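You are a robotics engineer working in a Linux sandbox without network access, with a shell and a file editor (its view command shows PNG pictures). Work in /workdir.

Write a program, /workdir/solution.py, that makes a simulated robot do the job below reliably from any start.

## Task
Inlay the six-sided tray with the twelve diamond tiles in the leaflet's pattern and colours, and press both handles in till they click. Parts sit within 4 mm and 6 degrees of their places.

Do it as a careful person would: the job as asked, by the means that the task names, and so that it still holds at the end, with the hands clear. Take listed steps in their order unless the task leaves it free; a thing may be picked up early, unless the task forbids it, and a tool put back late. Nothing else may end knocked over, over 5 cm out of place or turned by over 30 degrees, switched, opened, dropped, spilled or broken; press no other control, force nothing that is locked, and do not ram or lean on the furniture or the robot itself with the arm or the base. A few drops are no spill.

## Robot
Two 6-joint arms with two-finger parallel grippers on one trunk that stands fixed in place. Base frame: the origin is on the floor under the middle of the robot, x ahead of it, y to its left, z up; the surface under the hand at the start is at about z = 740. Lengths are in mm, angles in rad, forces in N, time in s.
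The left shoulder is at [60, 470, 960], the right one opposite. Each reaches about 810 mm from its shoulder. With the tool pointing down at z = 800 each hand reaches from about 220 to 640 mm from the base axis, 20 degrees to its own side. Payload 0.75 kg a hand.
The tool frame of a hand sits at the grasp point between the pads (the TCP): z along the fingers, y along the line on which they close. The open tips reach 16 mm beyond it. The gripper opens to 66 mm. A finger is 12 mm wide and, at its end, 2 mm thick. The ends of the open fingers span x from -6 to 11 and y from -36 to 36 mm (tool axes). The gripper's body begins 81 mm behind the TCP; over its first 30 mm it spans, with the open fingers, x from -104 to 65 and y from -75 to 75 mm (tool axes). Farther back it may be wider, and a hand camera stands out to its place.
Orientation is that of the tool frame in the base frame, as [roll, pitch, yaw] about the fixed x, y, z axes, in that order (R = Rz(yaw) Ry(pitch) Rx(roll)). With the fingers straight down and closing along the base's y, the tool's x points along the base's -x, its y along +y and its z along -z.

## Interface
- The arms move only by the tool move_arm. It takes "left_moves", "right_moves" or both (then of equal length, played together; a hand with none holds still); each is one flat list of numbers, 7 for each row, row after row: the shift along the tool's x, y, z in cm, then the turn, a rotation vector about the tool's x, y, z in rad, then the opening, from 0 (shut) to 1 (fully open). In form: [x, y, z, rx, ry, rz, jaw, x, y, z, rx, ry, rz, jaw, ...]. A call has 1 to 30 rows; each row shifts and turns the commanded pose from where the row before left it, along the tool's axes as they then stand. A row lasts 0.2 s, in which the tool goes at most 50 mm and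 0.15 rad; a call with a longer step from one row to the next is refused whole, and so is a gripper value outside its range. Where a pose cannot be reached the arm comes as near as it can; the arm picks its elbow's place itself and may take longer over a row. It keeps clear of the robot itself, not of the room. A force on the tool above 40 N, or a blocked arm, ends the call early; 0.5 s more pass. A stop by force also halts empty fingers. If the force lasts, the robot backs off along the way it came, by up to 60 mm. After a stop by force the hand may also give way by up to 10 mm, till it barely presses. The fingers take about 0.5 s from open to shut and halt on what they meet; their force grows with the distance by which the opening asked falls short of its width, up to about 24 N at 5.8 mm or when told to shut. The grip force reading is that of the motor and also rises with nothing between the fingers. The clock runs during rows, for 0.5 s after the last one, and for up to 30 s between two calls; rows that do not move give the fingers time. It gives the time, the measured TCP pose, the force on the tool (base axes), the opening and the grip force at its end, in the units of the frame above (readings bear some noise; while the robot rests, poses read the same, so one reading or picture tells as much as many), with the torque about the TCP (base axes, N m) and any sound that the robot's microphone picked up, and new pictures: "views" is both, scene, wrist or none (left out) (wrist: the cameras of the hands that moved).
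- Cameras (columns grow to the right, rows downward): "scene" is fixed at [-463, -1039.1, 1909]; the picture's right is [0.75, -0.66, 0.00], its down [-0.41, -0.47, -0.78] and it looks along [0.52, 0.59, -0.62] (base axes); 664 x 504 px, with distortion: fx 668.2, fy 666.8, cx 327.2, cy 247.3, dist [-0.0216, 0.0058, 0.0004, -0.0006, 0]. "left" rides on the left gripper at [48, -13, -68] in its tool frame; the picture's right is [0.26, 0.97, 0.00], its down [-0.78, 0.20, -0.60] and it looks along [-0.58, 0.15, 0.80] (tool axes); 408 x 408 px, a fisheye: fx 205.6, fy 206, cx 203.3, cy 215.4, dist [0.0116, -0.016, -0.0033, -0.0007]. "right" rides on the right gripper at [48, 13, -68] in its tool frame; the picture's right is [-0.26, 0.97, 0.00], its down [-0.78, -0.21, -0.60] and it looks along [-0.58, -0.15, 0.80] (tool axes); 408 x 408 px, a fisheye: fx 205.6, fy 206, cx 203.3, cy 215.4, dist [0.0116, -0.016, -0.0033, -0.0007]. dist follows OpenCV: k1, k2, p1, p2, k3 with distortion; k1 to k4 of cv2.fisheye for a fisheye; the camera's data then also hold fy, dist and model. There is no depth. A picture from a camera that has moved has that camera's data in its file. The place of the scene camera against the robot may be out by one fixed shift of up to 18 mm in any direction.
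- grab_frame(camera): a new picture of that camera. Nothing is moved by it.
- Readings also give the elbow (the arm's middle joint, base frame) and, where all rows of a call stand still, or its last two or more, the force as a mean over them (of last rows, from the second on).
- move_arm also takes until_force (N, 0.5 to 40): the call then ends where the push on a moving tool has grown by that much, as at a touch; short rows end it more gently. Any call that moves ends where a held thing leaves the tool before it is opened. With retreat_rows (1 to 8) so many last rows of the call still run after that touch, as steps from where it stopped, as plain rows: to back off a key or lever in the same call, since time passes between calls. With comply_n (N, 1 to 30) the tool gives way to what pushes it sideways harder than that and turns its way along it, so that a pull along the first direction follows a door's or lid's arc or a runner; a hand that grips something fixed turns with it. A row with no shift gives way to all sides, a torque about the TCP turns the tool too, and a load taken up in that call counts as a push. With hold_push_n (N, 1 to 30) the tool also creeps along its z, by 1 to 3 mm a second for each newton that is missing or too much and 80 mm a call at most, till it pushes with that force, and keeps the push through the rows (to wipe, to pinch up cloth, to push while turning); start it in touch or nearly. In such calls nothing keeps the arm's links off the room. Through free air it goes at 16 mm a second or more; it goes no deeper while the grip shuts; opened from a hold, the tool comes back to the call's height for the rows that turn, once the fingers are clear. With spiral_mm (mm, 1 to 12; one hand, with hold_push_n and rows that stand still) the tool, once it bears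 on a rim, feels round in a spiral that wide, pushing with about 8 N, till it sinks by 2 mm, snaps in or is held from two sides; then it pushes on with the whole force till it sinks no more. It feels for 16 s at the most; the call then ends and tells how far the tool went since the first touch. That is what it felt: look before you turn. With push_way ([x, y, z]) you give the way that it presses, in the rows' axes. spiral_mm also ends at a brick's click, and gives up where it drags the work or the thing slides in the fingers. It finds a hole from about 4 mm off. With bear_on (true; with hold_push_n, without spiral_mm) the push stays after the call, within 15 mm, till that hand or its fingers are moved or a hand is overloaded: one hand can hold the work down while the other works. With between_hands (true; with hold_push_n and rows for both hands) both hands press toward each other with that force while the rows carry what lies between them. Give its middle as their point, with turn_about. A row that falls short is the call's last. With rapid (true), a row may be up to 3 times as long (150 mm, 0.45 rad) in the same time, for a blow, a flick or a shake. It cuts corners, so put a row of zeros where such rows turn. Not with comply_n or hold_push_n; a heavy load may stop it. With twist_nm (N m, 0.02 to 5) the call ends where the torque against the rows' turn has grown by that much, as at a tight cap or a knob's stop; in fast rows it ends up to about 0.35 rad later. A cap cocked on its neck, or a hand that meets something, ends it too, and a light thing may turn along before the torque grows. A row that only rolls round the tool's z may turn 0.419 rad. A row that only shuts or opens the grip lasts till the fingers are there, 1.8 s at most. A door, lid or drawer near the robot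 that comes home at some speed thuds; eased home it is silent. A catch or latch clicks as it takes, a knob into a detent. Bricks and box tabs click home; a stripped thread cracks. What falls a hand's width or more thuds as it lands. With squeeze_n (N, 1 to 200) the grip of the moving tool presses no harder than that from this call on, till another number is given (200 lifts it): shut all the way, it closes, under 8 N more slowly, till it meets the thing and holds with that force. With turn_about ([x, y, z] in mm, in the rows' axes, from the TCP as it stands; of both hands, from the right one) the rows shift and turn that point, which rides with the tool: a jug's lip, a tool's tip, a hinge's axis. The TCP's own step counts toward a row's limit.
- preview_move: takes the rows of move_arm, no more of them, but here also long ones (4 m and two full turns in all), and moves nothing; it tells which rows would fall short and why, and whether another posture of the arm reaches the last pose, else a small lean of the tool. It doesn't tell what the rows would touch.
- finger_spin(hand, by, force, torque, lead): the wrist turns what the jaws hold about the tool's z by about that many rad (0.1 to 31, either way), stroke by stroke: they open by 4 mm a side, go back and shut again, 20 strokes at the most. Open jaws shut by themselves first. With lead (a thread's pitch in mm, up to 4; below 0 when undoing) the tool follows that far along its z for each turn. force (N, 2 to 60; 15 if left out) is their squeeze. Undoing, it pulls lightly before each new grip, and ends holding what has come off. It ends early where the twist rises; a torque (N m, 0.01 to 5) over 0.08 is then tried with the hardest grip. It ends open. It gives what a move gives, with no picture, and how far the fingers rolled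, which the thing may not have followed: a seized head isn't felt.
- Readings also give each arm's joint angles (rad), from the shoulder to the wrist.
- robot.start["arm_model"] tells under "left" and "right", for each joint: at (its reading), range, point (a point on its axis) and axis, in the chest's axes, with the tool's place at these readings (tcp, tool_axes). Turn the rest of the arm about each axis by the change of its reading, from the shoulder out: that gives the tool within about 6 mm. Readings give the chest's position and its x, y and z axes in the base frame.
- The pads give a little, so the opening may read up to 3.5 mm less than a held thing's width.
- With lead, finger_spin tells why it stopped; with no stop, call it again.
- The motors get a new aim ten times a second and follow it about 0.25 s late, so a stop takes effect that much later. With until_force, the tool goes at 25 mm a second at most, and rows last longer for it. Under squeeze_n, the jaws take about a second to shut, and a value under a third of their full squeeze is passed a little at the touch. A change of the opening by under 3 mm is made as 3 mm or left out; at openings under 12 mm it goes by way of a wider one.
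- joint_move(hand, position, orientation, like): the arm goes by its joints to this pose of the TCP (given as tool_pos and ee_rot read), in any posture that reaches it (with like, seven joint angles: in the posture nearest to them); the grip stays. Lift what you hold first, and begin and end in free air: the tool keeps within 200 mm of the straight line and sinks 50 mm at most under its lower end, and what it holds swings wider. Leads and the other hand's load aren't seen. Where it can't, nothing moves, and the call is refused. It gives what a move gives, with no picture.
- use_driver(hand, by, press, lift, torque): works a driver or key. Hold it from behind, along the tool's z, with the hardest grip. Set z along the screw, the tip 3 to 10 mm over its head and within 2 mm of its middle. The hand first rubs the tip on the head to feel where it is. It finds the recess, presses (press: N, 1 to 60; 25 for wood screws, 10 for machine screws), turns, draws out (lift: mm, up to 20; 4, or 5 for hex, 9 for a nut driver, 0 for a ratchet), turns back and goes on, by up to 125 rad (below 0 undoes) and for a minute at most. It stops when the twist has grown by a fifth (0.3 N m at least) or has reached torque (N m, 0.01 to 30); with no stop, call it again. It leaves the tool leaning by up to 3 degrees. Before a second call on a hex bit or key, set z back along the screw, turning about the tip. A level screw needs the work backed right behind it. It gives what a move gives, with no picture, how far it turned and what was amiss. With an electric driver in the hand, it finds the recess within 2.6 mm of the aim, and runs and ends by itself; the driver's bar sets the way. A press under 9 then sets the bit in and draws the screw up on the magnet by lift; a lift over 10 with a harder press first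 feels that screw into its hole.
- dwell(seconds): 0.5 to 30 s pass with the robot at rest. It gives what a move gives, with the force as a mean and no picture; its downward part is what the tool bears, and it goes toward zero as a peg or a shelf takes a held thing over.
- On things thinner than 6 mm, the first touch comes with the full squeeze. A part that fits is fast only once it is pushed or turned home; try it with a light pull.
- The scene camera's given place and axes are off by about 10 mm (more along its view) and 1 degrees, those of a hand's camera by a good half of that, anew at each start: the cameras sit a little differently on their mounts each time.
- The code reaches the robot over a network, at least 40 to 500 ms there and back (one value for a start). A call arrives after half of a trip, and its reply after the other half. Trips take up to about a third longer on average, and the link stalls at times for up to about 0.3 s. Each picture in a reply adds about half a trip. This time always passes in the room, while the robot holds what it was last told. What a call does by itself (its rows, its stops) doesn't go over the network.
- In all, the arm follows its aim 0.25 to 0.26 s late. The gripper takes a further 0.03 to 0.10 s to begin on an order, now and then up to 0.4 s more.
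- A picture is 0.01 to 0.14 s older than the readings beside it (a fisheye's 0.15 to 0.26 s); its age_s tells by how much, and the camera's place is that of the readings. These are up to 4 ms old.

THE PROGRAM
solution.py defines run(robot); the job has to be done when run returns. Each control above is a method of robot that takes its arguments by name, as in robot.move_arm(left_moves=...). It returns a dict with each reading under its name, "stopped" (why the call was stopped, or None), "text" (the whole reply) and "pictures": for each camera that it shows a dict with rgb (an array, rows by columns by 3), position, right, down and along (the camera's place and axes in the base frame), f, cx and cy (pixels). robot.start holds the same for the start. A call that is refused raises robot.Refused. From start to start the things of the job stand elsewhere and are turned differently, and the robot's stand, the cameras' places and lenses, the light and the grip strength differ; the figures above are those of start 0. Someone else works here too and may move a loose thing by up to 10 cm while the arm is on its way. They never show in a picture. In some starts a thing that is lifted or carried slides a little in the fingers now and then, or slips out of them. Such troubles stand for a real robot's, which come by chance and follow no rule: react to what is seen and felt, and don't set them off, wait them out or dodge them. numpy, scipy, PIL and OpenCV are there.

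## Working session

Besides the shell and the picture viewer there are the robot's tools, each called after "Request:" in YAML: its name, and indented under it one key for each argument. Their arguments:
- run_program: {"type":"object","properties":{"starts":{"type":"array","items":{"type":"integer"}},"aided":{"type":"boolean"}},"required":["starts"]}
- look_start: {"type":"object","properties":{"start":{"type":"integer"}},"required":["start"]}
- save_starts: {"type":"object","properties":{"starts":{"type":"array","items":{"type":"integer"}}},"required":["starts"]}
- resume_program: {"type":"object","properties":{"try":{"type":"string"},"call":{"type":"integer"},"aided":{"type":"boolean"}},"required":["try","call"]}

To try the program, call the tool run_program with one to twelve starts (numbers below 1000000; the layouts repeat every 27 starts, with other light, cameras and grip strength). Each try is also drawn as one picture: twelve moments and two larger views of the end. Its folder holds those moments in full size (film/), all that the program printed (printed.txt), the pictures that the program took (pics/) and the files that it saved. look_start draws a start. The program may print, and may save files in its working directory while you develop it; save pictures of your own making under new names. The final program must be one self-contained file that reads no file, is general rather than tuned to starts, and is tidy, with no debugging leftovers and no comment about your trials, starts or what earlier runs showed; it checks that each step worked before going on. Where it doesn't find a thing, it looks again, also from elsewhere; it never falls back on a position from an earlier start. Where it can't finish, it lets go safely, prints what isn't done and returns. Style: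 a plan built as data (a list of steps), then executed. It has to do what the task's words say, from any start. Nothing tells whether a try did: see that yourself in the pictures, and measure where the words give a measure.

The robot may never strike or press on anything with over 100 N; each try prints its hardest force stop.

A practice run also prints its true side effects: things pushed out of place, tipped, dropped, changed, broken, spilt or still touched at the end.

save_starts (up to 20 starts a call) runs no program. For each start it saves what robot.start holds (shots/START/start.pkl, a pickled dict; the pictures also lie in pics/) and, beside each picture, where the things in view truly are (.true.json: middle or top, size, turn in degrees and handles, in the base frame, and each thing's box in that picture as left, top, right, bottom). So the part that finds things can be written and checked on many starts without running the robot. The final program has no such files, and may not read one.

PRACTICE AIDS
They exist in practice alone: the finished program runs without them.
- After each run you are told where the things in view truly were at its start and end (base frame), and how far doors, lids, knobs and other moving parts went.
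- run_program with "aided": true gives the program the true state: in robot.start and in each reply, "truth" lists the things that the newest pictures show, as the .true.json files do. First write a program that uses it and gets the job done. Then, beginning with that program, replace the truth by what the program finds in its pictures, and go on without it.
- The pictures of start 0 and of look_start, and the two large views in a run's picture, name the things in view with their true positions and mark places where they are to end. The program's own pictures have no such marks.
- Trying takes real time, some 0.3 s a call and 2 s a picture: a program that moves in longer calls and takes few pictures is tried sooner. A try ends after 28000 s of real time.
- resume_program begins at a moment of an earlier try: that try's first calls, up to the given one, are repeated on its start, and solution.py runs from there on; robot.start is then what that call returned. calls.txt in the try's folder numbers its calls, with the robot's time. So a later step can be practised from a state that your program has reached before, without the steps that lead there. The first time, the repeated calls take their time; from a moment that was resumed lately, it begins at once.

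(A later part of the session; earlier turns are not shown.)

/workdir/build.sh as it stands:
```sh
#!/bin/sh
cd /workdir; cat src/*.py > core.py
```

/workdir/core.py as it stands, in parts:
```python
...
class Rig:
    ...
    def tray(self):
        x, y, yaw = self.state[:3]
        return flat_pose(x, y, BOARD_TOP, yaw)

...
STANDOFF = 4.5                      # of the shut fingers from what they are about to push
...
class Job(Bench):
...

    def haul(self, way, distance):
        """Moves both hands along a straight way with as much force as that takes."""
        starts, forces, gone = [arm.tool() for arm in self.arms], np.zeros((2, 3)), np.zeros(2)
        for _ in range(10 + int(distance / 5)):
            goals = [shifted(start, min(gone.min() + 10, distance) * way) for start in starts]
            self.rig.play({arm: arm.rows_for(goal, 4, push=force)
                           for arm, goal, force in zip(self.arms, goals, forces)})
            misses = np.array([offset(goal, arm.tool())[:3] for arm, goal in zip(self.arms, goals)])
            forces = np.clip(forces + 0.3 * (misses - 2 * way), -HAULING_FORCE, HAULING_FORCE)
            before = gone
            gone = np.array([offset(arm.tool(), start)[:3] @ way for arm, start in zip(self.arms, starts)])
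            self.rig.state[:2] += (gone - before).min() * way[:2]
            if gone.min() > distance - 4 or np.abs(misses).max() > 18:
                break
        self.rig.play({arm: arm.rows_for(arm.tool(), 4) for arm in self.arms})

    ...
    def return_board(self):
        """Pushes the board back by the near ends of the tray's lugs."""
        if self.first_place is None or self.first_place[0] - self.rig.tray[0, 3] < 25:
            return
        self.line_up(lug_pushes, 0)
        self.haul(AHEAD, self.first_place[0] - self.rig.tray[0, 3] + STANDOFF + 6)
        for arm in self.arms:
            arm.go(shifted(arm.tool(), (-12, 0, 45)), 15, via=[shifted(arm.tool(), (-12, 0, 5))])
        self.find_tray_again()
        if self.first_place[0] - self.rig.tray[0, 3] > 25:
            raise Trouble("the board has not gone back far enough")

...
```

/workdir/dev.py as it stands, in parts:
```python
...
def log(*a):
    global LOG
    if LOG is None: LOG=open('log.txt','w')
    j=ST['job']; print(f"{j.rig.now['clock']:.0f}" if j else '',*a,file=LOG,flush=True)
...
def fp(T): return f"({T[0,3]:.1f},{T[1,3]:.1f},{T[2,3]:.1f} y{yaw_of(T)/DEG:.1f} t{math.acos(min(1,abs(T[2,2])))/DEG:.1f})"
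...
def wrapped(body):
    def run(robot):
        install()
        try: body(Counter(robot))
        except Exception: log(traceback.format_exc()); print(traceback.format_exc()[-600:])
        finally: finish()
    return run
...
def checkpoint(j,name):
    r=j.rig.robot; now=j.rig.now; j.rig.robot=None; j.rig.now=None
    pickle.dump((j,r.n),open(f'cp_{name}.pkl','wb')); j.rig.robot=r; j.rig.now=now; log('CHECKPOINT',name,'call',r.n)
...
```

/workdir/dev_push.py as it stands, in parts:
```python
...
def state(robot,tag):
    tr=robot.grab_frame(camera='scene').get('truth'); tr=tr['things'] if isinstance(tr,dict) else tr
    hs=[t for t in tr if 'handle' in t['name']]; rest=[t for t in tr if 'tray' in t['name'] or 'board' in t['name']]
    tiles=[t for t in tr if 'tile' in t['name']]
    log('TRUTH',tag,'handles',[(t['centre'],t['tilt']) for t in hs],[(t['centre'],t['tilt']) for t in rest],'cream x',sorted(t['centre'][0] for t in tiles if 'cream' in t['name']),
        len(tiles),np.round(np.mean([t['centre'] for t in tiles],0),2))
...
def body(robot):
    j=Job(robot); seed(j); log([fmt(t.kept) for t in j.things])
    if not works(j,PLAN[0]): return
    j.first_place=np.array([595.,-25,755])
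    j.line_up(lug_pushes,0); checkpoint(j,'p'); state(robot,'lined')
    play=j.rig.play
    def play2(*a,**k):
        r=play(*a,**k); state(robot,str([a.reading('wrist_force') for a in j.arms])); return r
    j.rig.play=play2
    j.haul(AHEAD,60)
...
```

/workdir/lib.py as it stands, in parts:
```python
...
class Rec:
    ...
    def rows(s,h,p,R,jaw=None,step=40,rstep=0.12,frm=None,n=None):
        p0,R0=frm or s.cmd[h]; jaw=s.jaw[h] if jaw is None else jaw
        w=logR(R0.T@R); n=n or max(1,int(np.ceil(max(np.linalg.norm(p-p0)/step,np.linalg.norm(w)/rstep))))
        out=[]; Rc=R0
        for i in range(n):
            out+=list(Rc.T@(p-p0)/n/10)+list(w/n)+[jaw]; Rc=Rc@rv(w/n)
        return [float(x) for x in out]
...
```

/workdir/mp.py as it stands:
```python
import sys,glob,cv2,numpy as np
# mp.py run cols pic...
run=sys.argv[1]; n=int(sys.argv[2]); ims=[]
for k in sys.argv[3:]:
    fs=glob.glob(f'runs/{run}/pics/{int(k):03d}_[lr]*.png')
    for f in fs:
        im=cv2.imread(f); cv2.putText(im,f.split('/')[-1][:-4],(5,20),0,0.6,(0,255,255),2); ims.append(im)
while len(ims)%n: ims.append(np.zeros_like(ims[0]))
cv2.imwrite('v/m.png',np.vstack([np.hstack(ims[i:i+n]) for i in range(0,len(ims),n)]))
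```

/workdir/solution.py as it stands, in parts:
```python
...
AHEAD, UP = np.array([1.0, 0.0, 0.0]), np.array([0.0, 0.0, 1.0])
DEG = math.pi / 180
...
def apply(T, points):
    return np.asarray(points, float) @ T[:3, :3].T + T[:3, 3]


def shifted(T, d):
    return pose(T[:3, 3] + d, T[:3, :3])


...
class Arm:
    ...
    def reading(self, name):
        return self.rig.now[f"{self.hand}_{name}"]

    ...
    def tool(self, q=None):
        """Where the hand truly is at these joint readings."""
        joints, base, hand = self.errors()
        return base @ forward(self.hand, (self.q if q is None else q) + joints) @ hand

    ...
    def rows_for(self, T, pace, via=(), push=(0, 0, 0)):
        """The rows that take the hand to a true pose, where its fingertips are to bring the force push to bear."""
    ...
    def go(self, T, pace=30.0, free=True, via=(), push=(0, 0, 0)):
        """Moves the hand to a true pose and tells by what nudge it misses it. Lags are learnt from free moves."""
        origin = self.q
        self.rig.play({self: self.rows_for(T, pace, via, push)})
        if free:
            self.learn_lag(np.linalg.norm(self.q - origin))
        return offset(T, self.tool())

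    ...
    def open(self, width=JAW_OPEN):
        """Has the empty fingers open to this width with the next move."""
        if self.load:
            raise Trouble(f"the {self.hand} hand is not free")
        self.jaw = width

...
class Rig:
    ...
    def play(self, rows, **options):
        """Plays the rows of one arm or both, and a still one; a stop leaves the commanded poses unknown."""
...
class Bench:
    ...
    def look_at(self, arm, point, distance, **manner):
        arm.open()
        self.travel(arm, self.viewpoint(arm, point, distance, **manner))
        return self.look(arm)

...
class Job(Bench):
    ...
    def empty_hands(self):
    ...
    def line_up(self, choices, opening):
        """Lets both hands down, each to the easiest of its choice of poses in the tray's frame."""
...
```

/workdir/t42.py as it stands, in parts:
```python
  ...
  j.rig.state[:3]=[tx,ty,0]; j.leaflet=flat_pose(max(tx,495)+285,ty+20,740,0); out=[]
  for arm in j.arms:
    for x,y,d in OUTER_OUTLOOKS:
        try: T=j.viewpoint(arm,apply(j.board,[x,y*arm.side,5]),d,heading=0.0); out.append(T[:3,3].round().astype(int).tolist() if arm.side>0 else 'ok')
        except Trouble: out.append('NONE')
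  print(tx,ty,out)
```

```bash
cd /workdir && grep "tray view\|spot_tray" runs/057_start267/log.txt | cut -c1-150; python - <<'EOF'
s=open('/workdir/dev_push.py').read()
s=s.replace("""    j.line_up(lug_pushes,0); checkpoint(j,'p'); state(robot,'lined')
""","""    for arm in j.arms:
        for x,y,hd in ((-40,110,-30),(0,130,-70),(-40,100,10)):
            j.look_at(arm,apply(j.rig.tray,[x,y*arm.side,20]),140,heading=hd*arm.side*DEG)
    log('tray',fp(j.rig.tray)); checkpoint(j,'c')
    for _ in range(2):
        try: j.line_up(lug_pushes,0); break
        except Trouble as e: log(e); j.empty_hands()
    else: return
    checkpoint(j,'p'); state(robot,'lined')
""")
open('/workdir/dev_push.py','w').write(s)
EOF
cp dev_push.py solution.py; python mp.py 057_start267 3 $(ls runs/057_start267/pics | grep png | tail -3 | cut -c1-3 | sed 's/^0*//') 2>&1 | tail -1
```

```text
1415  < spot_tray  = [(483.4,-20.5,751.3 y-1.8 t2.2) 0.58] 
1427  < spot_tray  = [(478.3,-27.5,754.6 y-0.3 t2.6) 0.64] 
1430   < spot_tray  = [(480.8,-20.4,751.4 y-0.8 t1.2) 0.59] 
1430    tray view6 234 236 [ 1.4  2.8 -0.8] [-0.3  -0.39  0.26]
1434   tray view7 133 136 [-0.4 -0.3 -0.3] [-0.02  0.17 -0.02]
1443   < spot_tray  = [(488.1,-26.7,750.3 y-1.7 t0.9) 0.56] 
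1443    tray view8 224 228 [ 5.4  1.3 -4. ] [ 1.47 -2.01 -1.03]
1447   tray view9 113 117 [-0.6 -0.2 -1.4] [0.06 0.11 0.03]
1451  tray view10 45 51 [4.  0.1 1.2] [-0.01 -0.25  0.11]
1460  tray view12 73 85 [ 0.2 -2.4 -1.6] [0.37 0.34 0.04]
```

Request:
resume_program:
  try: "055_start267"
  call: 691
  aided: true

```text
start 267: the program ran to its end; ended at 1543 s after 78 calls; force stops 0; side effects: inlay tray is still touched; picture: runs/058_start267/film.png
truly, at the start (base frame, mm): cream diamond tile middle [409.0, 155.0, 761.0], turned -99.0 degrees; cream diamond tile middle [626.0, -257.0, 761.0], turned -95.0 degrees; cream diamond tile middle [548.0, 327.0, 761.0], turned -88.0 degrees; cream diamond tile middle [548.0, -377.0, 761.0], turned -93.0 degrees; green diamond tile middle [538.0, -257.0, 761.0], turned -95.0 degrees; green diamond tile middle [626.0, 207.0, 761.0], turned -88.0 degrees; green diamond tile middle [636.0, -377.0, 761.0], turned -93.0 degrees; green diamond tile middle [455.0, 410.0, 760.0], turned -102.0 degrees; blue diamond tile middle [636.0, 327.0, 761.0], turned -88.0 degrees; blue diamond tile middle [428.0, -234.0, 761.0], turned -114.0 degrees; blue diamond tile middle [538.0, 207.0, 761.0], turned -86.0 degrees; blue diamond tile middle [439.0, -418.0, 761.0], turned -41.0 degrees; brass handle middle [710.0, 305.0, 781.0], turned 0.0 degrees; brass handle middle [727.0, -416.0, 762.0], turned -64.0 degrees; inlay carrying board middle [575.0, -25.0, 753.0], turned -90.0 degrees; six-sided tray middle [595.0, -25.0, 765.0], turned -90.0 degrees
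truly, at the end (base frame, mm): cream diamond tile middle [532.0, -69.0, 769.0], turned -91.0 degrees; cream diamond tile middle [616.0, -23.0, 769.0], turned -91.0 degrees; cream diamond tile middle [533.0, 27.0, 769.0], turned 90.0 degrees; cream diamond tile middle [449.0, -20.0, 769.0], turned 89.0 degrees; green diamond tile middle [574.0, -94.0, 769.0], turned 29.0 degrees; green diamond tile middle [492.0, 52.0, 769.0], turned 30.0 degrees; green diamond tile middle [574.0, 2.0, 769.0], turned 30.0 degrees; green diamond tile middle [490.0, -44.0, 769.0], turned 29.0 degrees; blue diamond tile middle [491.0, 4.0, 769.0], turned 150.0 degrees; blue diamond tile middle [491.0, -94.0, 769.0], turned -31.0 degrees; blue diamond tile middle [574.0, 52.0, 769.0], turned -30.0 degrees; blue diamond tile middle [574.0, -46.0, 769.0], turned 149.0 degrees; brass handle middle [535.0, 104.0, 789.0], turned -91.0 degrees; brass handle middle [533.0, -145.0, 789.0], turned -90.0 degrees; inlay carrying board middle [513.0, -21.0, 753.0], turned -90.0 degrees; six-sided tray middle [534.0, -21.0, 765.0], turned -91.0 degrees
```

```bash
cd /workdir && cp final_054.py solution.py && grep -v "spot_tray\|FINAL" $(ls -d runs/058*)/log.txt | tail -n +8 | cut -c1-290
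```

```text
1434  > find_tray  L
1443    tray view8 225 228 [ 4.2  2.  -3.9] [ 1.54 -1.98 -1.03]
1447   tray view9 113 118 [-0.3 -0.5 -1.1] [-0.01  0.1   0.  ]
1447  < read_leaflet  = [(895.8,83.5,743.2 y7.6 t0.0)  0.28] 
1451  tray view10 123 137 [ 0.  -0.2  0.3] [-0.07 -0.07 -0.07]
1459  tray view11 144 160 [-0.4 -1.7  0.4] [-0.17  0.21 -0.15]
1478  tray view13 90 97 [0.4 0.3 0.6] [ 0.1  -0.05  0.01]
1483  tray view14 162 164 [-0.7 -0.3  0.4] [0.04 0.16 0.1 ]
1488  tray view15 50 51 [-0.6  0.5 -0.3] [-0.03  0.19 -0.03]
1488 tray (480.7,-25.9,755.0 y-0.4 t0.0)
1488 CHECKPOINT c call 40
1506  tray view18 61 83 [ 1.7  0.6 -2.6] [0.69 0.47 0.38]
1508  go L (411.1,99.3,802.8 y179.7 t27.0) miss [ 0.5  2.1 -3.8] [ 0.8  0.2 -0.2] F [-1.5, 2.5, 1.0]
1509  go L (411.1,99.3,792.8 y179.7 t27.0) miss [-0.8  1.2 -0.8] [ 0.4 -0.   0. ] F [-1.0, 2.1, 0.6]
1511  go L (411.1,99.3,778.8 y179.7 t27.0) miss [ 0.3 -0.3  0.1] [ 0.1 -0.3 -0.1] F [1.0, -0.9, 1.4]
1516  tray view19 80 82 [1.3 0.2 0.3] [-0.03  0.06 -0.16]
1518  go R (409.7,-152.2,802.8 y179.7 t27.0) miss [-0.5 -1.8 -3.3] [-0.5  0.1  0.2] F [0.8, -0.3, 0.8]
1520  go R (409.7,-152.2,792.8 y179.7 t27.0) miss [ 0.5  0.  -0.1] [-0.3  0.   0.2] F [0.0, -0.2, 1.3]
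1522  go R (409.7,-152.2,778.8 y179.7 t27.0) miss [ 0.3 -0.  -0.7] [-0.3  0.   0.2] F [-0.6, -1.0, 1.6]
1522 CHECKPOINT p call 55
1522 TRUTH lined handles [([480.0, 99.0, 789.0], 0), ([479.0, -150.0, 789.0], 0)] [([460.0, -25.0, 753.0], 0), ([480.0, -25.0, 765.0], 0)] cream x [395.0, 479.0, 481.0, 564.0] 12 [479.83 -25.08 769.  ]
1524 TRUTH [[-4.5, 2.3, 0.6], [-4.4, -2.0, 0.3]] handles [([483.0, 99.0, 789.0], 0), ([480.0, -150.0, 789.0], 0)] [([460.0, -25.0, 753.0], 0), ([481.0, -25.0, 765.0], 0)] cream x [397.0, 480.0, 483.0, 565.0] 12 [481.58 -25.33 769.  ]
1526 TRUTH [[-9.7, 4.9, 3.9], [-8.5, -3.7, 1.6]] handles [([483.0, 99.0, 789.0], 0), ([480.0, -150.0, 789.0], 0)] [([460.0, -25.0, 753.0], 0), ([482.0, -25.0, 765.0], 0)] cream x [397.0, 480.0, 483.0, 566.0] 12 [481.67 -25.   769.  ]
1528 TRUTH [[-11.3, 0.9, -0.3], [-11.3, -0.9, -0.3]] handles [([483.0, 99.0, 789.0], 0), ([481.0, -149.0, 789.0], 0)] [([461.0, -25.0, 753.0], 0), ([482.0, -25.0, 765.0], 0)] cream x [397.0, 481.0, 483.0, 566.0] 12 [481.92 -25.   769.  ]
1530 TRUTH [[-10.4, -2.3, -1.7], [-10.5, -1.7, 0.5]] handles [([493.0, 99.0, 789.0], 0), ([492.0, -150.0, 789.0], 0)] [([471.0, -25.0, 753.0], 0), ([493.0, -25.0, 765.0], 0)] cream x [408.0, 491.0, 493.0, 576.0] 12 [492.25 -25.08 769.  ]
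1532 TRUTH [[-11.0, 0.7, 0.8], [-12.6, -5.0, 1.3]] handles [([499.0, 100.0, 789.0], 0), ([498.0, -149.0, 789.0], 0)] [([477.0, -25.0, 753.0], 0), ([498.0, -25.0, 765.0], 0)] cream x [414.0, 497.0, 498.0, 582.0] 12 [497.75 -24.92 769.  ]
1534 TRUTH [[-13.8, 3.5, 1.0], [-10.7, -4.0, 1.6]] handles [([506.0, 100.0, 789.0], 0), ([504.0, -148.0, 789.0], 0)] [([484.0, -24.0, 753.0], 0), ([505.0, -24.0, 765.0], 0)] cream x [421.0, 503.0, 505.0, 588.0] 12 [504.42 -23.92 769.  ]
1536 TRUTH [[-13.0, 1.2, 1.1], [-10.9, -6.0, 1.2]] handles [([513.0, 101.0, 789.0], 0), ([511.0, -148.0, 789.0], 0)] [([491.0, -23.0, 753.0], 0), ([512.0, -23.0, 765.0], 0)] cream x [427.0, 510.0, 511.0, 594.0] 12 [510.58 -23.42 769.  ]
1538 TRUTH [[-13.3, 2.6, 0.2], [-11.9, -6.1, 1.5]] handles [([520.0, 102.0, 789.0], 0), ([518.0, -147.0, 789.0], 0)] [([498.0, -22.0, 753.0], 0), ([519.0, -22.0, 765.0], 0)] cream x [434.0, 517.0, 518.0, 601.0] 12 [517.75 -22.42 769.  ]
1539 TRUTH [[-15.7, 4.1, -0.1], [-11.8, -3.8, 1.9]] handles [([527.0, 103.0, 789.0], 0), ([525.0, -146.0, 789.0], 0)] [([505.0, -21.0, 753.0], 0), ([526.0, -21.0, 765.0], 0)] cream x [442.0, 524.0, 525.0, 608.0] 12 [524.92 -21.75 769.  ]
1541 TRUTH [[-16.1, 3.7, 1.0], [-12.3, -5.0, 1.3]] handles [([535.0, 104.0, 789.0], 0), ([533.0, -145.0, 789.0], 0)] [([513.0, -21.0, 753.0], 0), ([534.0, -21.0, 765.0], 0)] cream x [449.0, 532.0, 533.0, 615.0] 12 [532.33 -21.08 769.  ]
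1542 TRUTH [[-1.2, 0.6, 0.8], [0.9, 1.2, -0.1]] handles [([535.0, 104.0, 789.0], 0), ([533.0, -145.0, 789.0], 0)] [([513.0, -21.0, 753.0], 0), ([534.0, -21.0, 765.0], 0)] cream x [449.0, 532.0, 533.0, 616.0] 12 [532.5  -21.08 769.  ]
1542 CPU 5 RSS 193524
```

```bash
cd /workdir && python - <<'EOF'
s=open('/workdir/dev_push.py').read()
s=s[:s.index("    play=j.rig.play")]+'''    def push(d,pace,f=11):
        j.rig.play({arm:arm.rows_for(shifted(arm.tool(),d*AHEAD),pace,push=f*AHEAD) for arm in j.arms})
        state(robot,f'{d} {pace} '+str([a.reading('wrist_force') for a in j.arms]))
    push(8,2,9)
    for d,pace in VARIANTS: push(d,pace)
    for arm in j.arms: arm.go(shifted(arm.tool(),(-12,0,45)),15,via=[shifted(arm.tool(),(-12,0,5))])
VARIANTS=[(20,0.7),(20,0.7),(40,10),(35,4)]
run=wrapped(body)
'''
open('/workdir/dev_push2.py','w').write(s)
EOF
cp dev_push2.py solution.py
```

```text
(no output)
```

Request:
resume_program:
  try: "055_start267"
  call: 691
  aided: true

```text
start 267: the program ran to its end; ended at 1559 s after 68 calls; force stops 0; side effects: none; picture: runs/059_start267/film.png
truly, at the start (base frame, mm): cream diamond tile middle [409.0, 155.0, 761.0], turned -99.0 degrees; cream diamond tile middle [626.0, -257.0, 761.0], turned -95.0 degrees; cream diamond tile middle [548.0, 327.0, 761.0], turned -88.0 degrees; cream diamond tile middle [548.0, -377.0, 761.0], turned -93.0 degrees; green diamond tile middle [538.0, -257.0, 761.0], turned -95.0 degrees; green diamond tile middle [626.0, 207.0, 761.0], turned -88.0 degrees; green diamond tile middle [636.0, -377.0, 761.0], turned -93.0 degrees; green diamond tile middle [455.0, 410.0, 760.0], turned -102.0 degrees; blue diamond tile middle [636.0, 327.0, 761.0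], turned -88.0 degrees; blue diamond tile middle [428.0, -234.0, 761.0], turned -114.0 degrees; blue diamond tile middle [538.0, 207.0, 761.0], turned -86.0 degrees; blue diamond tile middle [439.0, -418.0, 761.0], turned -41.0 degrees; brass handle middle [710.0, 305.0, 781.0], turned 0.0 degrees; brass handle middle [727.0, -416.0, 762.0], turned -64.0 degrees; inlay carrying board middle [575.0, -25.0, 753.0], turned -90.0 degrees; six-sided tray middle [595.0, -25.0, 765.0], turned -90.0 degrees
truly, at the end (base frame, mm): cream diamond tile middle [603.0, -74.0, 769.0], turned -90.0 degrees; cream diamond tile middle [686.0, -27.0, 769.0], turned -90.0 degrees; cream diamond tile middle [604.0, 22.0, 769.0], turned 90.0 degrees; cream diamond tile middle [520.0, -26.0, 769.0], turned 90.0 degrees; green diamond tile middle [644.0, -99.0, 769.0], turned 30.0 degrees; green diamond tile middle [562.0, 46.0, 769.0], turned 30.0 degrees; green diamond tile middle [645.0, -3.0, 769.0], turned 30.0 degrees; green diamond tile middle [562.0, -50.0, 769.0], turned 30.0 degrees; blue diamond tile middle [562.0, -2.0, 769.0], turned 150.0 degrees; blue diamond tile middle [562.0, -99.0, 769.0], turned -30.0 degrees; blue diamond tile middle [645.0, 47.0, 769.0], turned -31.0 degrees; blue diamond tile middle [645.0, -51.0, 769.0], turned 150.0 degrees; brass handle middle [606.0, 98.0, 789.0], turned -91.0 degrees; brass handle middle [604.0, -151.0, 789.0], turned -90.0 degrees; inlay carrying board middle [584.0, -26.0, 753.0], turned -91.0 degrees; six-sided tray middle [605.0, -26.0, 765.0], turned -90.0 degrees
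```

```bash
cd /workdir && cp final_054.py solution.py && grep "TRUTH\|STOP\|Trouble\|hand has" $(ls -d runs/059*)/log.txt | cut -c1-290
```

```text
1519 TRUTH lined handles [([480.0, 99.0, 789.0], 0), ([479.0, -150.0, 789.0], 0)] [([460.0, -25.0, 753.0], 0), ([480.0, -25.0, 765.0], 0)] cream x [395.0, 479.0, 481.0, 564.0] 12 [479.83 -25.08 769.  ]
1522 TRUTH 8 2 [[-12.8, 2.2, 0.6], [-12.2, -2.2, 1.3]] handles [([485.0, 99.0, 789.0], 0), ([482.0, -150.0, 789.0], 0)] [([463.0, -25.0, 753.0], 0), ([484.0, -25.0, 765.0], 0)] cream x [399.0, 482.0, 485.0, 568.0] 12 [483.75 -25.17 769.  ]
1534 TRUTH 20 0.7 [[-12.8, 1.9, 1.1], [-13.3, -1.1, 0.8]] handles [([508.0, 99.0, 789.0], 0), ([505.0, -150.0, 789.0], 0)] [([485.0, -25.0, 753.0], 0), ([506.0, -25.0, 765.0], 0)] cream x [422.0, 504.0, 506.0, 588.0] 12 [505.08 -25.5  769.  ]
1546 TRUTH 20 0.7 [[-13.0, 2.7, 0.5], [-13.2, -1.8, 1.2]] handles [([528.0, 99.0, 789.0], 0), ([526.0, -150.0, 789.0], 0)] [([506.0, -25.0, 753.0], 0), ([527.0, -25.0, 765.0], 0)] cream x [442.0, 525.0, 526.0, 608.0] 12 [525.25 -25.33 769.  ]
1548 TRUTH 40 10 [[-13.1, 3.1, 1.4], [-10.9, -1.3, 0.5]] handles [([573.0, 98.0, 789.0], 0), ([570.0, -150.0, 789.0], 0)] [([550.0, -26.0, 753.0], 0), ([571.0, -26.0, 765.0], 0)] cream x [487.0, 569.0, 571.0, 653.0] 12 [570.   -26.08 769.  ]
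1554 TRUTH 35 4 [[-17.3, 5.1, 3.4], [-13.6, -2.4, 2.7]] handles [([607.0, 98.0, 789.0], 0), ([603.0, -151.0, 789.0], 0)] [([584.0, -26.0, 753.0], 0), ([605.0, -26.0, 765.0], 0)] cream x [520.0, 603.0, 604.0, 686.0] 12 [603.17 -26.   769.  ]
```

```bash
cd /workdir && f=$(grep -l "def haul" src/*.py) && python - "$f" <<'EOF'
import sys
f=sys.argv[1]; s=open(f).read()
def rep(a,b):
    global s
    assert s.count(a)==1,a
    s=s.replace(a,b)
rep('''    def haul(self, way, distance):
        """Moves both hands along a straight way with as much force as that takes."""''',
'''    def haul(self, way, distance, stride=10):
        """Moves both hands along a straight way with as much force as that takes, in these strides once under way."""''')
rep('''            goals = [shifted(start, min(gone.min() + 10, distance) * way) for start in starts]
            self.rig.play({arm: arm.rows_for(goal, 4, push=force)
''','''            ahead = stride if gone.min() > 12 else 10
            goals = [shifted(start, min(gone.min() + ahead, distance) * way) for start in starts]
            self.rig.play({arm: arm.rows_for(goal, 0.4 * ahead, push=force)
''')
rep('''"""Pushes the board back by the near ends of the tray's lugs."""''',
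    '''"""Pushes the board back by the near ends of the tray's lugs, briskly, since the tiles creep while it slides."""''')
rep("self.haul(AHEAD, self.first_place[0] - self.rig.tray[0, 3] + STANDOFF + 6)","self.haul(AHEAD, self.first_place[0] - self.rig.tray[0, 3] + STANDOFF, 40)")
open(f,'w').write(s)
s=open('dev_push.py').read()
s=s[:s.index("    for _ in range(2):")]+'''    haul=j.haul
    def haul2(*a):
        play=j.rig.play; state(robot,'lined')
        def play2(rows,**k):
            r=play(rows,**k); state(robot,str([len(x) for x in rows.values()])+str([a.reading('wrist_force') for a in j.arms])); return r
        j.rig.play=play2; haul(*a); del j.rig.play
    j.haul=haul2
    for _ in range(2):
        try: j.return_board(); break
        except Trouble as e: log(e); j.empty_hands()
run=wrapped(body)
'''
open('dev_push3.py','w').write(s)
EOF
./build.sh; awk 'length>120' core.py; diff final_054.py core.py; cp dev_push3.py solution.py
```

```text
2103,2104c2103,2104
<     def haul(self, way, distance):
<         """Moves both hands along a straight way with as much force as that takes."""
---
>     def haul(self, way, distance, stride=10):
>         """Moves both hands along a straight way with as much force as that takes, in these strides once under way."""
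2107,2108c2107,2109
<             goals = [shifted(start, min(gone.min() + 10, distance) * way) for start in starts]
<             self.rig.play({arm: arm.rows_for(goal, 4, push=force)
---
>             ahead = stride if gone.min() > 12 else 10
>             goals = [shifted(start, min(gone.min() + ahead, distance) * way) for start in starts]
>             self.rig.play({arm: arm.rows_for(goal, 0.4 * ahead, push=force)
2138c2139
<         """Pushes the board back by the near ends of the tray's lugs."""
---
>         """Pushes the board back by the near ends of the tray's lugs, briskly, since the tiles creep while it slides."""
2142c2143
<         self.haul(AHEAD, self.first_place[0] - self.rig.tray[0, 3] + STANDOFF + 6)
---
>         self.haul(AHEAD, self.first_place[0] - self.rig.tray[0, 3] + STANDOFF, 40)
```

Request:
resume_program:
  try: "055_start267"
  call: 691
  aided: true

```text
start 267: the program ran to its end; ended at 1551 s after 77 calls; force stops 0; side effects: none; picture: runs/060_start267/film.png
truly, at the start (base frame, mm): cream diamond tile middle [409.0, 155.0, 761.0], turned -99.0 degrees; cream diamond tile middle [626.0, -257.0, 761.0], turned -95.0 degrees; cream diamond tile middle [548.0, 327.0, 761.0], turned -88.0 degrees; cream diamond tile middle [548.0, -377.0, 761.0], turned -93.0 degrees; green diamond tile middle [538.0, -257.0, 761.0], turned -95.0 degrees; green diamond tile middle [626.0, 207.0, 761.0], turned -88.0 degrees; green diamond tile middle [636.0, -377.0, 761.0], turned -93.0 degrees; green diamond tile middle [455.0, 410.0, 760.0], turned -102.0 degrees; blue diamond tile middle [636.0, 327.0, 761.0], turned -88.0 degrees; blue diamond tile middle [428.0, -234.0, 761.0], turned -114.0 degrees;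 blue diamond tile middle [538.0, 207.0, 761.0], turned -86.0 degrees; blue diamond tile middle [439.0, -418.0, 761.0], turned -41.0 degrees; brass handle middle [710.0, 305.0, 781.0], turned 0.0 degrees; brass handle middle [727.0, -416.0, 762.0], turned -64.0 degrees; inlay carrying board middle [575.0, -25.0, 753.0], turned -90.0 degrees; six-sided tray middle [595.0, -25.0, 765.0], turned -90.0 degrees
truly, at the end (base frame, mm): cream diamond tile middle [591.0, -79.0, 769.0], turned -91.0 degrees; cream diamond tile middle [676.0, -34.0, 769.0], turned -91.0 degrees; cream diamond tile middle [594.0, 17.0, 769.0], turned 89.0 degrees; cream diamond tile middle [509.0, -30.0, 769.0], turned 89.0 degrees; green diamond tile middle [633.0, -105.0, 769.0], turned 29.0 degrees; green diamond tile middle [553.0, 42.0, 769.0], turned 29.0 degrees; green diamond tile middle [636.0, -8.0, 769.0], turned 29.0 degrees; green diamond tile middle [550.0, -55.0, 769.0], turned 29.0 degrees; blue diamond tile middle [552.0, -6.0, 769.0], turned 149.0 degrees; blue diamond tile middle [550.0, -103.0, 769.0], turned -31.0 degrees; blue diamond tile middle [636.0, 41.0, 769.0], turned -31.0 degrees; blue diamond tile middle [634.0, -57.0, 769.0], turned 149.0 degrees; brass handle middle [597.0, 93.0, 789.0], turned -92.0 degrees; brass handle middle [591.0, -156.0, 789.0], turned -91.0 degrees; six-sided tray middle [594.0, -32.0, 765.0], turned -91.0 degrees; inlay carrying board middle [573.0, -31.0, 753.0], turned -91.0 degrees
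```

```bash
cd /workdir && cp final_054.py solution.py && grep "TRUTH\|STOP\|Trouble\|hand has\|SOUND" $(ls -d runs/060*)/log.txt | cut -c1-290
```

```text
1519 TRUTH lined handles [([480.0, 99.0, 789.0], 0), ([479.0, -150.0, 789.0], 0)] [([460.0, -25.0, 753.0], 0), ([480.0, -25.0, 765.0], 0)] cream x [395.0, 479.0, 481.0, 564.0] 12 [479.83 -25.08 769.  ]
1521 TRUTH [5, 6][[-4.9, 2.8, 0.4], [-4.9, -2.6, 1.9]] handles [([483.0, 99.0, 789.0], 0), ([480.0, -150.0, 789.0], 0)] [([460.0, -25.0, 753.0], 0), ([481.0, -25.0, 765.0], 0)] cream x [397.0, 480.0, 483.0, 565.0] 12 [481.42 -25.25 769.  ]
1523 TRUTH [6, 5][[-11.7, 6.0, 4.0], [-8.5, -0.8, -0.2]] handles [([483.0, 99.0, 789.0], 0), ([480.0, -150.0, 789.0], 0)] [([460.0, -25.0, 753.0], 0), ([481.0, -25.0, 765.0], 0)] cream x [397.0, 480.0, 483.0, 565.0] 12 [481.5  -25.25 769.  ]
1525 TRUTH [6, 5][[-11.5, -0.3, 0.0], [-10.4, -1.0, -0.3]] handles [([483.0, 99.0, 789.0], 0), ([480.0, -149.0, 789.0], 0)] [([461.0, -25.0, 753.0], 0), ([482.0, -25.0, 765.0], 0)] cream x [397.0, 480.0, 483.0, 566.0] 12 [481.75 -25.17 769.  ]
1527 TRUTH [6, 5][[-12.2, -0.4, -1.1], [-9.9, -0.4, 0.3]] handles [([490.0, 99.0, 789.0], 0), ([486.0, -150.0, 789.0], 0)] [([467.0, -25.0, 753.0], 0), ([488.0, -25.0, 765.0], 0)] cream x [403.0, 486.0, 489.0, 571.0] 12 [487.33 -25.25 769.  ]
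1529 TRUTH [5, 5][[-14.7, 3.0, 0.6], [-11.7, -1.9, 1.1]] handles [([495.0, 99.0, 789.0], 0), ([492.0, -150.0, 789.0], 0)] [([473.0, -25.0, 753.0], 0), ([494.0, -25.0, 765.0], 0)] cream x [409.0, 492.0, 494.0, 577.0] 12 [493.   -25.42 769.  ]
1531 TRUTH [5, 5][[-12.3, 3.5, 0.5], [-11.3, -1.9, 1.4]] handles [([538.0, 97.0, 789.0], 0), ([530.0, -152.0, 789.0], 0)] [([513.0, -27.0, 753.0], 0), ([534.0, -27.0, 765.0], 0)] cream x [449.0, 531.0, 535.0, 617.0] 12 [533.17 -27.42 769.  ]
1533 TRUTH [7, 6][[-12.2, 4.5, 1.1], [-11.9, -1.4, 1.3]] handles [([573.0, 96.0, 789.0], 0), ([567.0, -153.0, 789.0], 0)] [([549.0, -28.0, 753.0], 0), ([570.0, -29.0, 765.0], 0)] cream x [485.0, 567.0, 570.0, 652.0] 12 [568.75 -28.58 769.  ]
1535 TRUTH [5, 5][[-13.5, 5.8, 0.6], [-14.1, -2.2, 1.7]] handles [([597.0, 93.0, 789.0], 0), ([591.0, -156.0, 789.0], 0)] [([573.0, -31.0, 753.0], 0), ([594.0, -32.0, 765.0], 0)] cream x [509.0, 591.0, 594.0, 676.0] 12 [592.83 -31.5  769.  ]
1536 TRUTH [2, 2][[-1.7, 2.0, 0.8], [1.5, -0.3, -0.4]] handles [([597.0, 93.0, 789.0], 0), ([591.0, -156.0, 789.0], 0)] [([573.0, -31.0, 753.0], 0), ([594.0, -32.0, 765.0], 0)] cream x [509.0, 591.0, 594.0, 676.0] 12 [592.83 -31.42 769.  ]
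```

```bash
cd /workdir && f=$(grep -l "def haul" src/*.py) && sed -i 's/ahead = stride if gone.min() > 12 else 10/ahead = stride if gone.min() > STANDOFF else 10/' $f && ./build.sh && grep -n "ahead = stride" core.py && cp dev_push3.py solution.py
```

```text
2107:            ahead = stride if gone.min() > STANDOFF else 10
```

Request:
resume_program:
  try: "055_start267"
  call: 691
  aided: true

```text
start 267: the program ran to its end; ended at 1550 s after 75 calls; force stops 0; side effects: none; picture: runs/061_start267/film.png
truly, at the start (base frame, mm): cream diamond tile middle [409.0, 155.0, 761.0], turned -99.0 degrees; cream diamond tile middle [626.0, -257.0, 761.0], turned -95.0 degrees; cream diamond tile middle [548.0, 327.0, 761.0], turned -88.0 degrees; cream diamond tile middle [548.0, -377.0, 761.0], turned -93.0 degrees; green diamond tile middle [538.0, -257.0, 761.0], turned -95.0 degrees; green diamond tile middle [626.0, 207.0, 761.0], turned -88.0 degrees; green diamond tile middle [636.0, -377.0, 761.0], turned -93.0 degrees; green diamond tile middle [455.0, 410.0, 760.0], turned -102.0 degrees; blue diamond tile middle [636.0, 327.0, 761.0], turned -88.0 degrees; blue diamond tile middle [428.0, -234.0, 761.0], turned -114.0 degrees; blue diamond tile middle [538.0, 207.0, 761.0], turned -86.0 degrees; blue diamond tile middle [439.0, -418.0, 761.0], turned -41.0 degrees; brass handle middle [710.0, 305.0, 781.0], turned 0.0 degrees; brass handle middle [727.0, -416.0, 762.0], turned -64.0 degrees; inlay carrying board middle [575.0, -25.0, 753.0], turned -90.0 degrees; six-sided tray middle [595.0, -25.0, 765.0], turned -90.0 degrees
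truly, at the end (base frame, mm): cream diamond tile middle [592.0, -78.0, 769.0], turned -91.0 degrees; cream diamond tile middle [677.0, -32.0, 769.0], turned -91.0 degrees; cream diamond tile middle [595.0, 19.0, 769.0], turned 89.0 degrees; cream diamond tile middle [510.0, -28.0, 769.0], turned 89.0 degrees; green diamond tile middle [634.0, -104.0, 769.0], turned 29.0 degrees; green diamond tile middle [554.0, 44.0, 769.0], turned 29.0 degrees; green diamond tile middle [637.0, -7.0, 769.0], turned 30.0 degrees; green diamond tile middle [551.0, -53.0, 769.0], turned 29.0 degrees; blue diamond tile middle [552.0, -4.0, 769.0], turned 150.0 degrees; blue diamond tile middle [551.0, -102.0, 769.0], turned -31.0 degrees; blue diamond tile middle [637.0, 43.0, 769.0], turned -31.0 degrees; blue diamond tile middle [635.0, -56.0, 769.0], turned 149.0 degrees; brass handle middle [597.0, 95.0, 789.0], turned -92.0 degrees; brass handle middle [592.0, -154.0, 789.0], turned -91.0 degrees; six-sided tray middle [595.0, -30.0, 765.0], turned -91.0 degrees; inlay carrying board middle [574.0, -30.0, 753.0], turned -90.0 degrees
```

```bash
cd /workdir && cp final_054.py solution.py && grep "TRUTH\|STOP\|Trouble\|hand has\|SOUND" $(ls -d runs/061*)/log.txt | cut -c1-290
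```

```text
1520 TRUTH lined handles [([480.0, 99.0, 789.0], 0), ([479.0, -150.0, 789.0], 0)] [([460.0, -25.0, 753.0], 0), ([480.0, -25.0, 765.0], 0)] cream x [395.0, 479.0, 481.0, 564.0] 12 [479.83 -25.08 769.  ]
1522 TRUTH [5, 6][[-5.6, 3.4, 1.4], [-5.7, -2.8, 0.6]] handles [([483.0, 99.0, 789.0], 0), ([480.0, -150.0, 789.0], 0)] [([460.0, -25.0, 753.0], 0), ([481.0, -25.0, 765.0], 0)] cream x [397.0, 480.0, 483.0, 565.0] 12 [481.5  -25.42 769.  ]
1523 TRUTH [5, 5][[-11.4, 5.3, 3.6], [-8.9, -3.2, 1.2]] handles [([483.0, 99.0, 789.0], 0), ([480.0, -150.0, 789.0], 0)] [([460.0, -25.0, 753.0], 0), ([481.0, -25.0, 765.0], 0)] cream x [397.0, 480.0, 483.0, 565.0] 12 [481.5  -25.33 769.  ]
1525 TRUTH [6, 5][[-10.3, -0.3, -1.3], [-10.9, -1.6, -0.6]] handles [([483.0, 99.0, 789.0], 0), ([480.0, -149.0, 789.0], 0)] [([461.0, -25.0, 753.0], 0), ([482.0, -25.0, 765.0], 0)] cream x [397.0, 480.0, 483.0, 566.0] 12 [481.75 -25.   769.  ]
1527 TRUTH [6, 5][[-11.5, 0.3, -1.3], [-9.8, -2.2, 1.7]] handles [([489.0, 99.0, 789.0], 0), ([486.0, -150.0, 789.0], 0)] [([466.0, -25.0, 753.0], 0), ([487.0, -25.0, 765.0], 0)] cream x [403.0, 486.0, 488.0, 571.0] 12 [487.08 -25.17 769.  ]
1529 TRUTH [5, 5][[-12.1, 3.0, 1.1], [-10.3, -1.9, 0.9]] handles [([532.0, 97.0, 789.0], 0), ([524.0, -152.0, 789.0], 0)] [([507.0, -27.0, 753.0], 0), ([528.0, -28.0, 765.0], 0)] cream x [443.0, 525.0, 530.0, 611.0] 12 [527.42 -27.67 769.  ]
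1531 TRUTH [6, 6][[-12.9, 6.8, 0.9], [-14.5, -3.8, 0.8]] handles [([564.0, 96.0, 789.0], 0), ([557.0, -153.0, 789.0], 0)] [([539.0, -28.0, 753.0], 0), ([560.0, -29.0, 765.0], 0)] cream x [475.0, 557.0, 561.0, 643.0] 12 [559.17 -28.83 769.  ]
1533 TRUTH [6, 6][[-10.7, 3.2, 2.1], [-14.3, -3.1, 0.7]] handles [([597.0, 95.0, 789.0], 0), ([592.0, -154.0, 789.0], 0)] [([574.0, -30.0, 753.0], 0), ([595.0, -30.0, 765.0], 0)] cream x [510.0, 592.0, 595.0, 677.0] 12 [593.75 -29.83 769.  ]
1535 TRUTH [2, 2][[0.2, -1.0, 0.2], [-0.1, -0.4, -0.2]] handles [([597.0, 95.0, 789.0], 0), ([592.0, -154.0, 789.0], 0)] [([574.0, -30.0, 753.0], 0), ([595.0, -30.0, 765.0], 0)] cream x [510.0, 592.0, 595.0, 677.0] 12 [593.75 -29.83 769.  ]
```

```bash
cd /workdir && cp core.py solution.py && cp core.py final_062.py && cp -r src src_v49 && python -c "import solution; print(len(solution.PLAN))" && grep -n "^import\|^from" solution.py && diff final_054.py solution.py; ls runs | grep -c "start\(273\|274\|305\|275\|291\|294\|295\|297\|298\|321\|325\|318\)$"
```

```text
21
2:import itertools
3:import math
4:from collections import namedtuple
6:import cv2
7:import numpy as np
8:from scipy.spatial.transform import Rotation
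2103,2104c2103,2104
<     def haul(self, way, distance):
<         """Moves both hands along a straight way with as much force as that takes."""
---
>     def haul(self, way, distance, stride=10):
>         """Moves both hands along a straight way with as much force as that takes, in these strides once under way."""
2107,2108c2107,2109
<             goals = [shifted(start, min(gone.min() + 10, distance) * way) for start in starts]
<             self.rig.play({arm: arm.rows_for(goal, 4, push=force)
---
>             ahead = stride if gone.min() > STANDOFF else 10
>             goals = [shifted(start, min(gone.min() + ahead, distance) * way) for start in starts]
>             self.rig.play({arm: arm.rows_for(goal, 0.4 * ahead, push=force)
2138c2139
<         """Pushes the board back by the near ends of the tray's lugs."""
---
>         """Pushes the board back by the near ends of the tray's lugs, briskly, since the tiles creep while it slides."""
2142c2143
<         self.haul(AHEAD, self.first_place[0] - self.rig.tray[0, 3] + STANDOFF + 6)
---
>         self.haul(AHEAD, self.first_place[0] - self.rig.tray[0, 3] + STANDOFF, 40)
0
```

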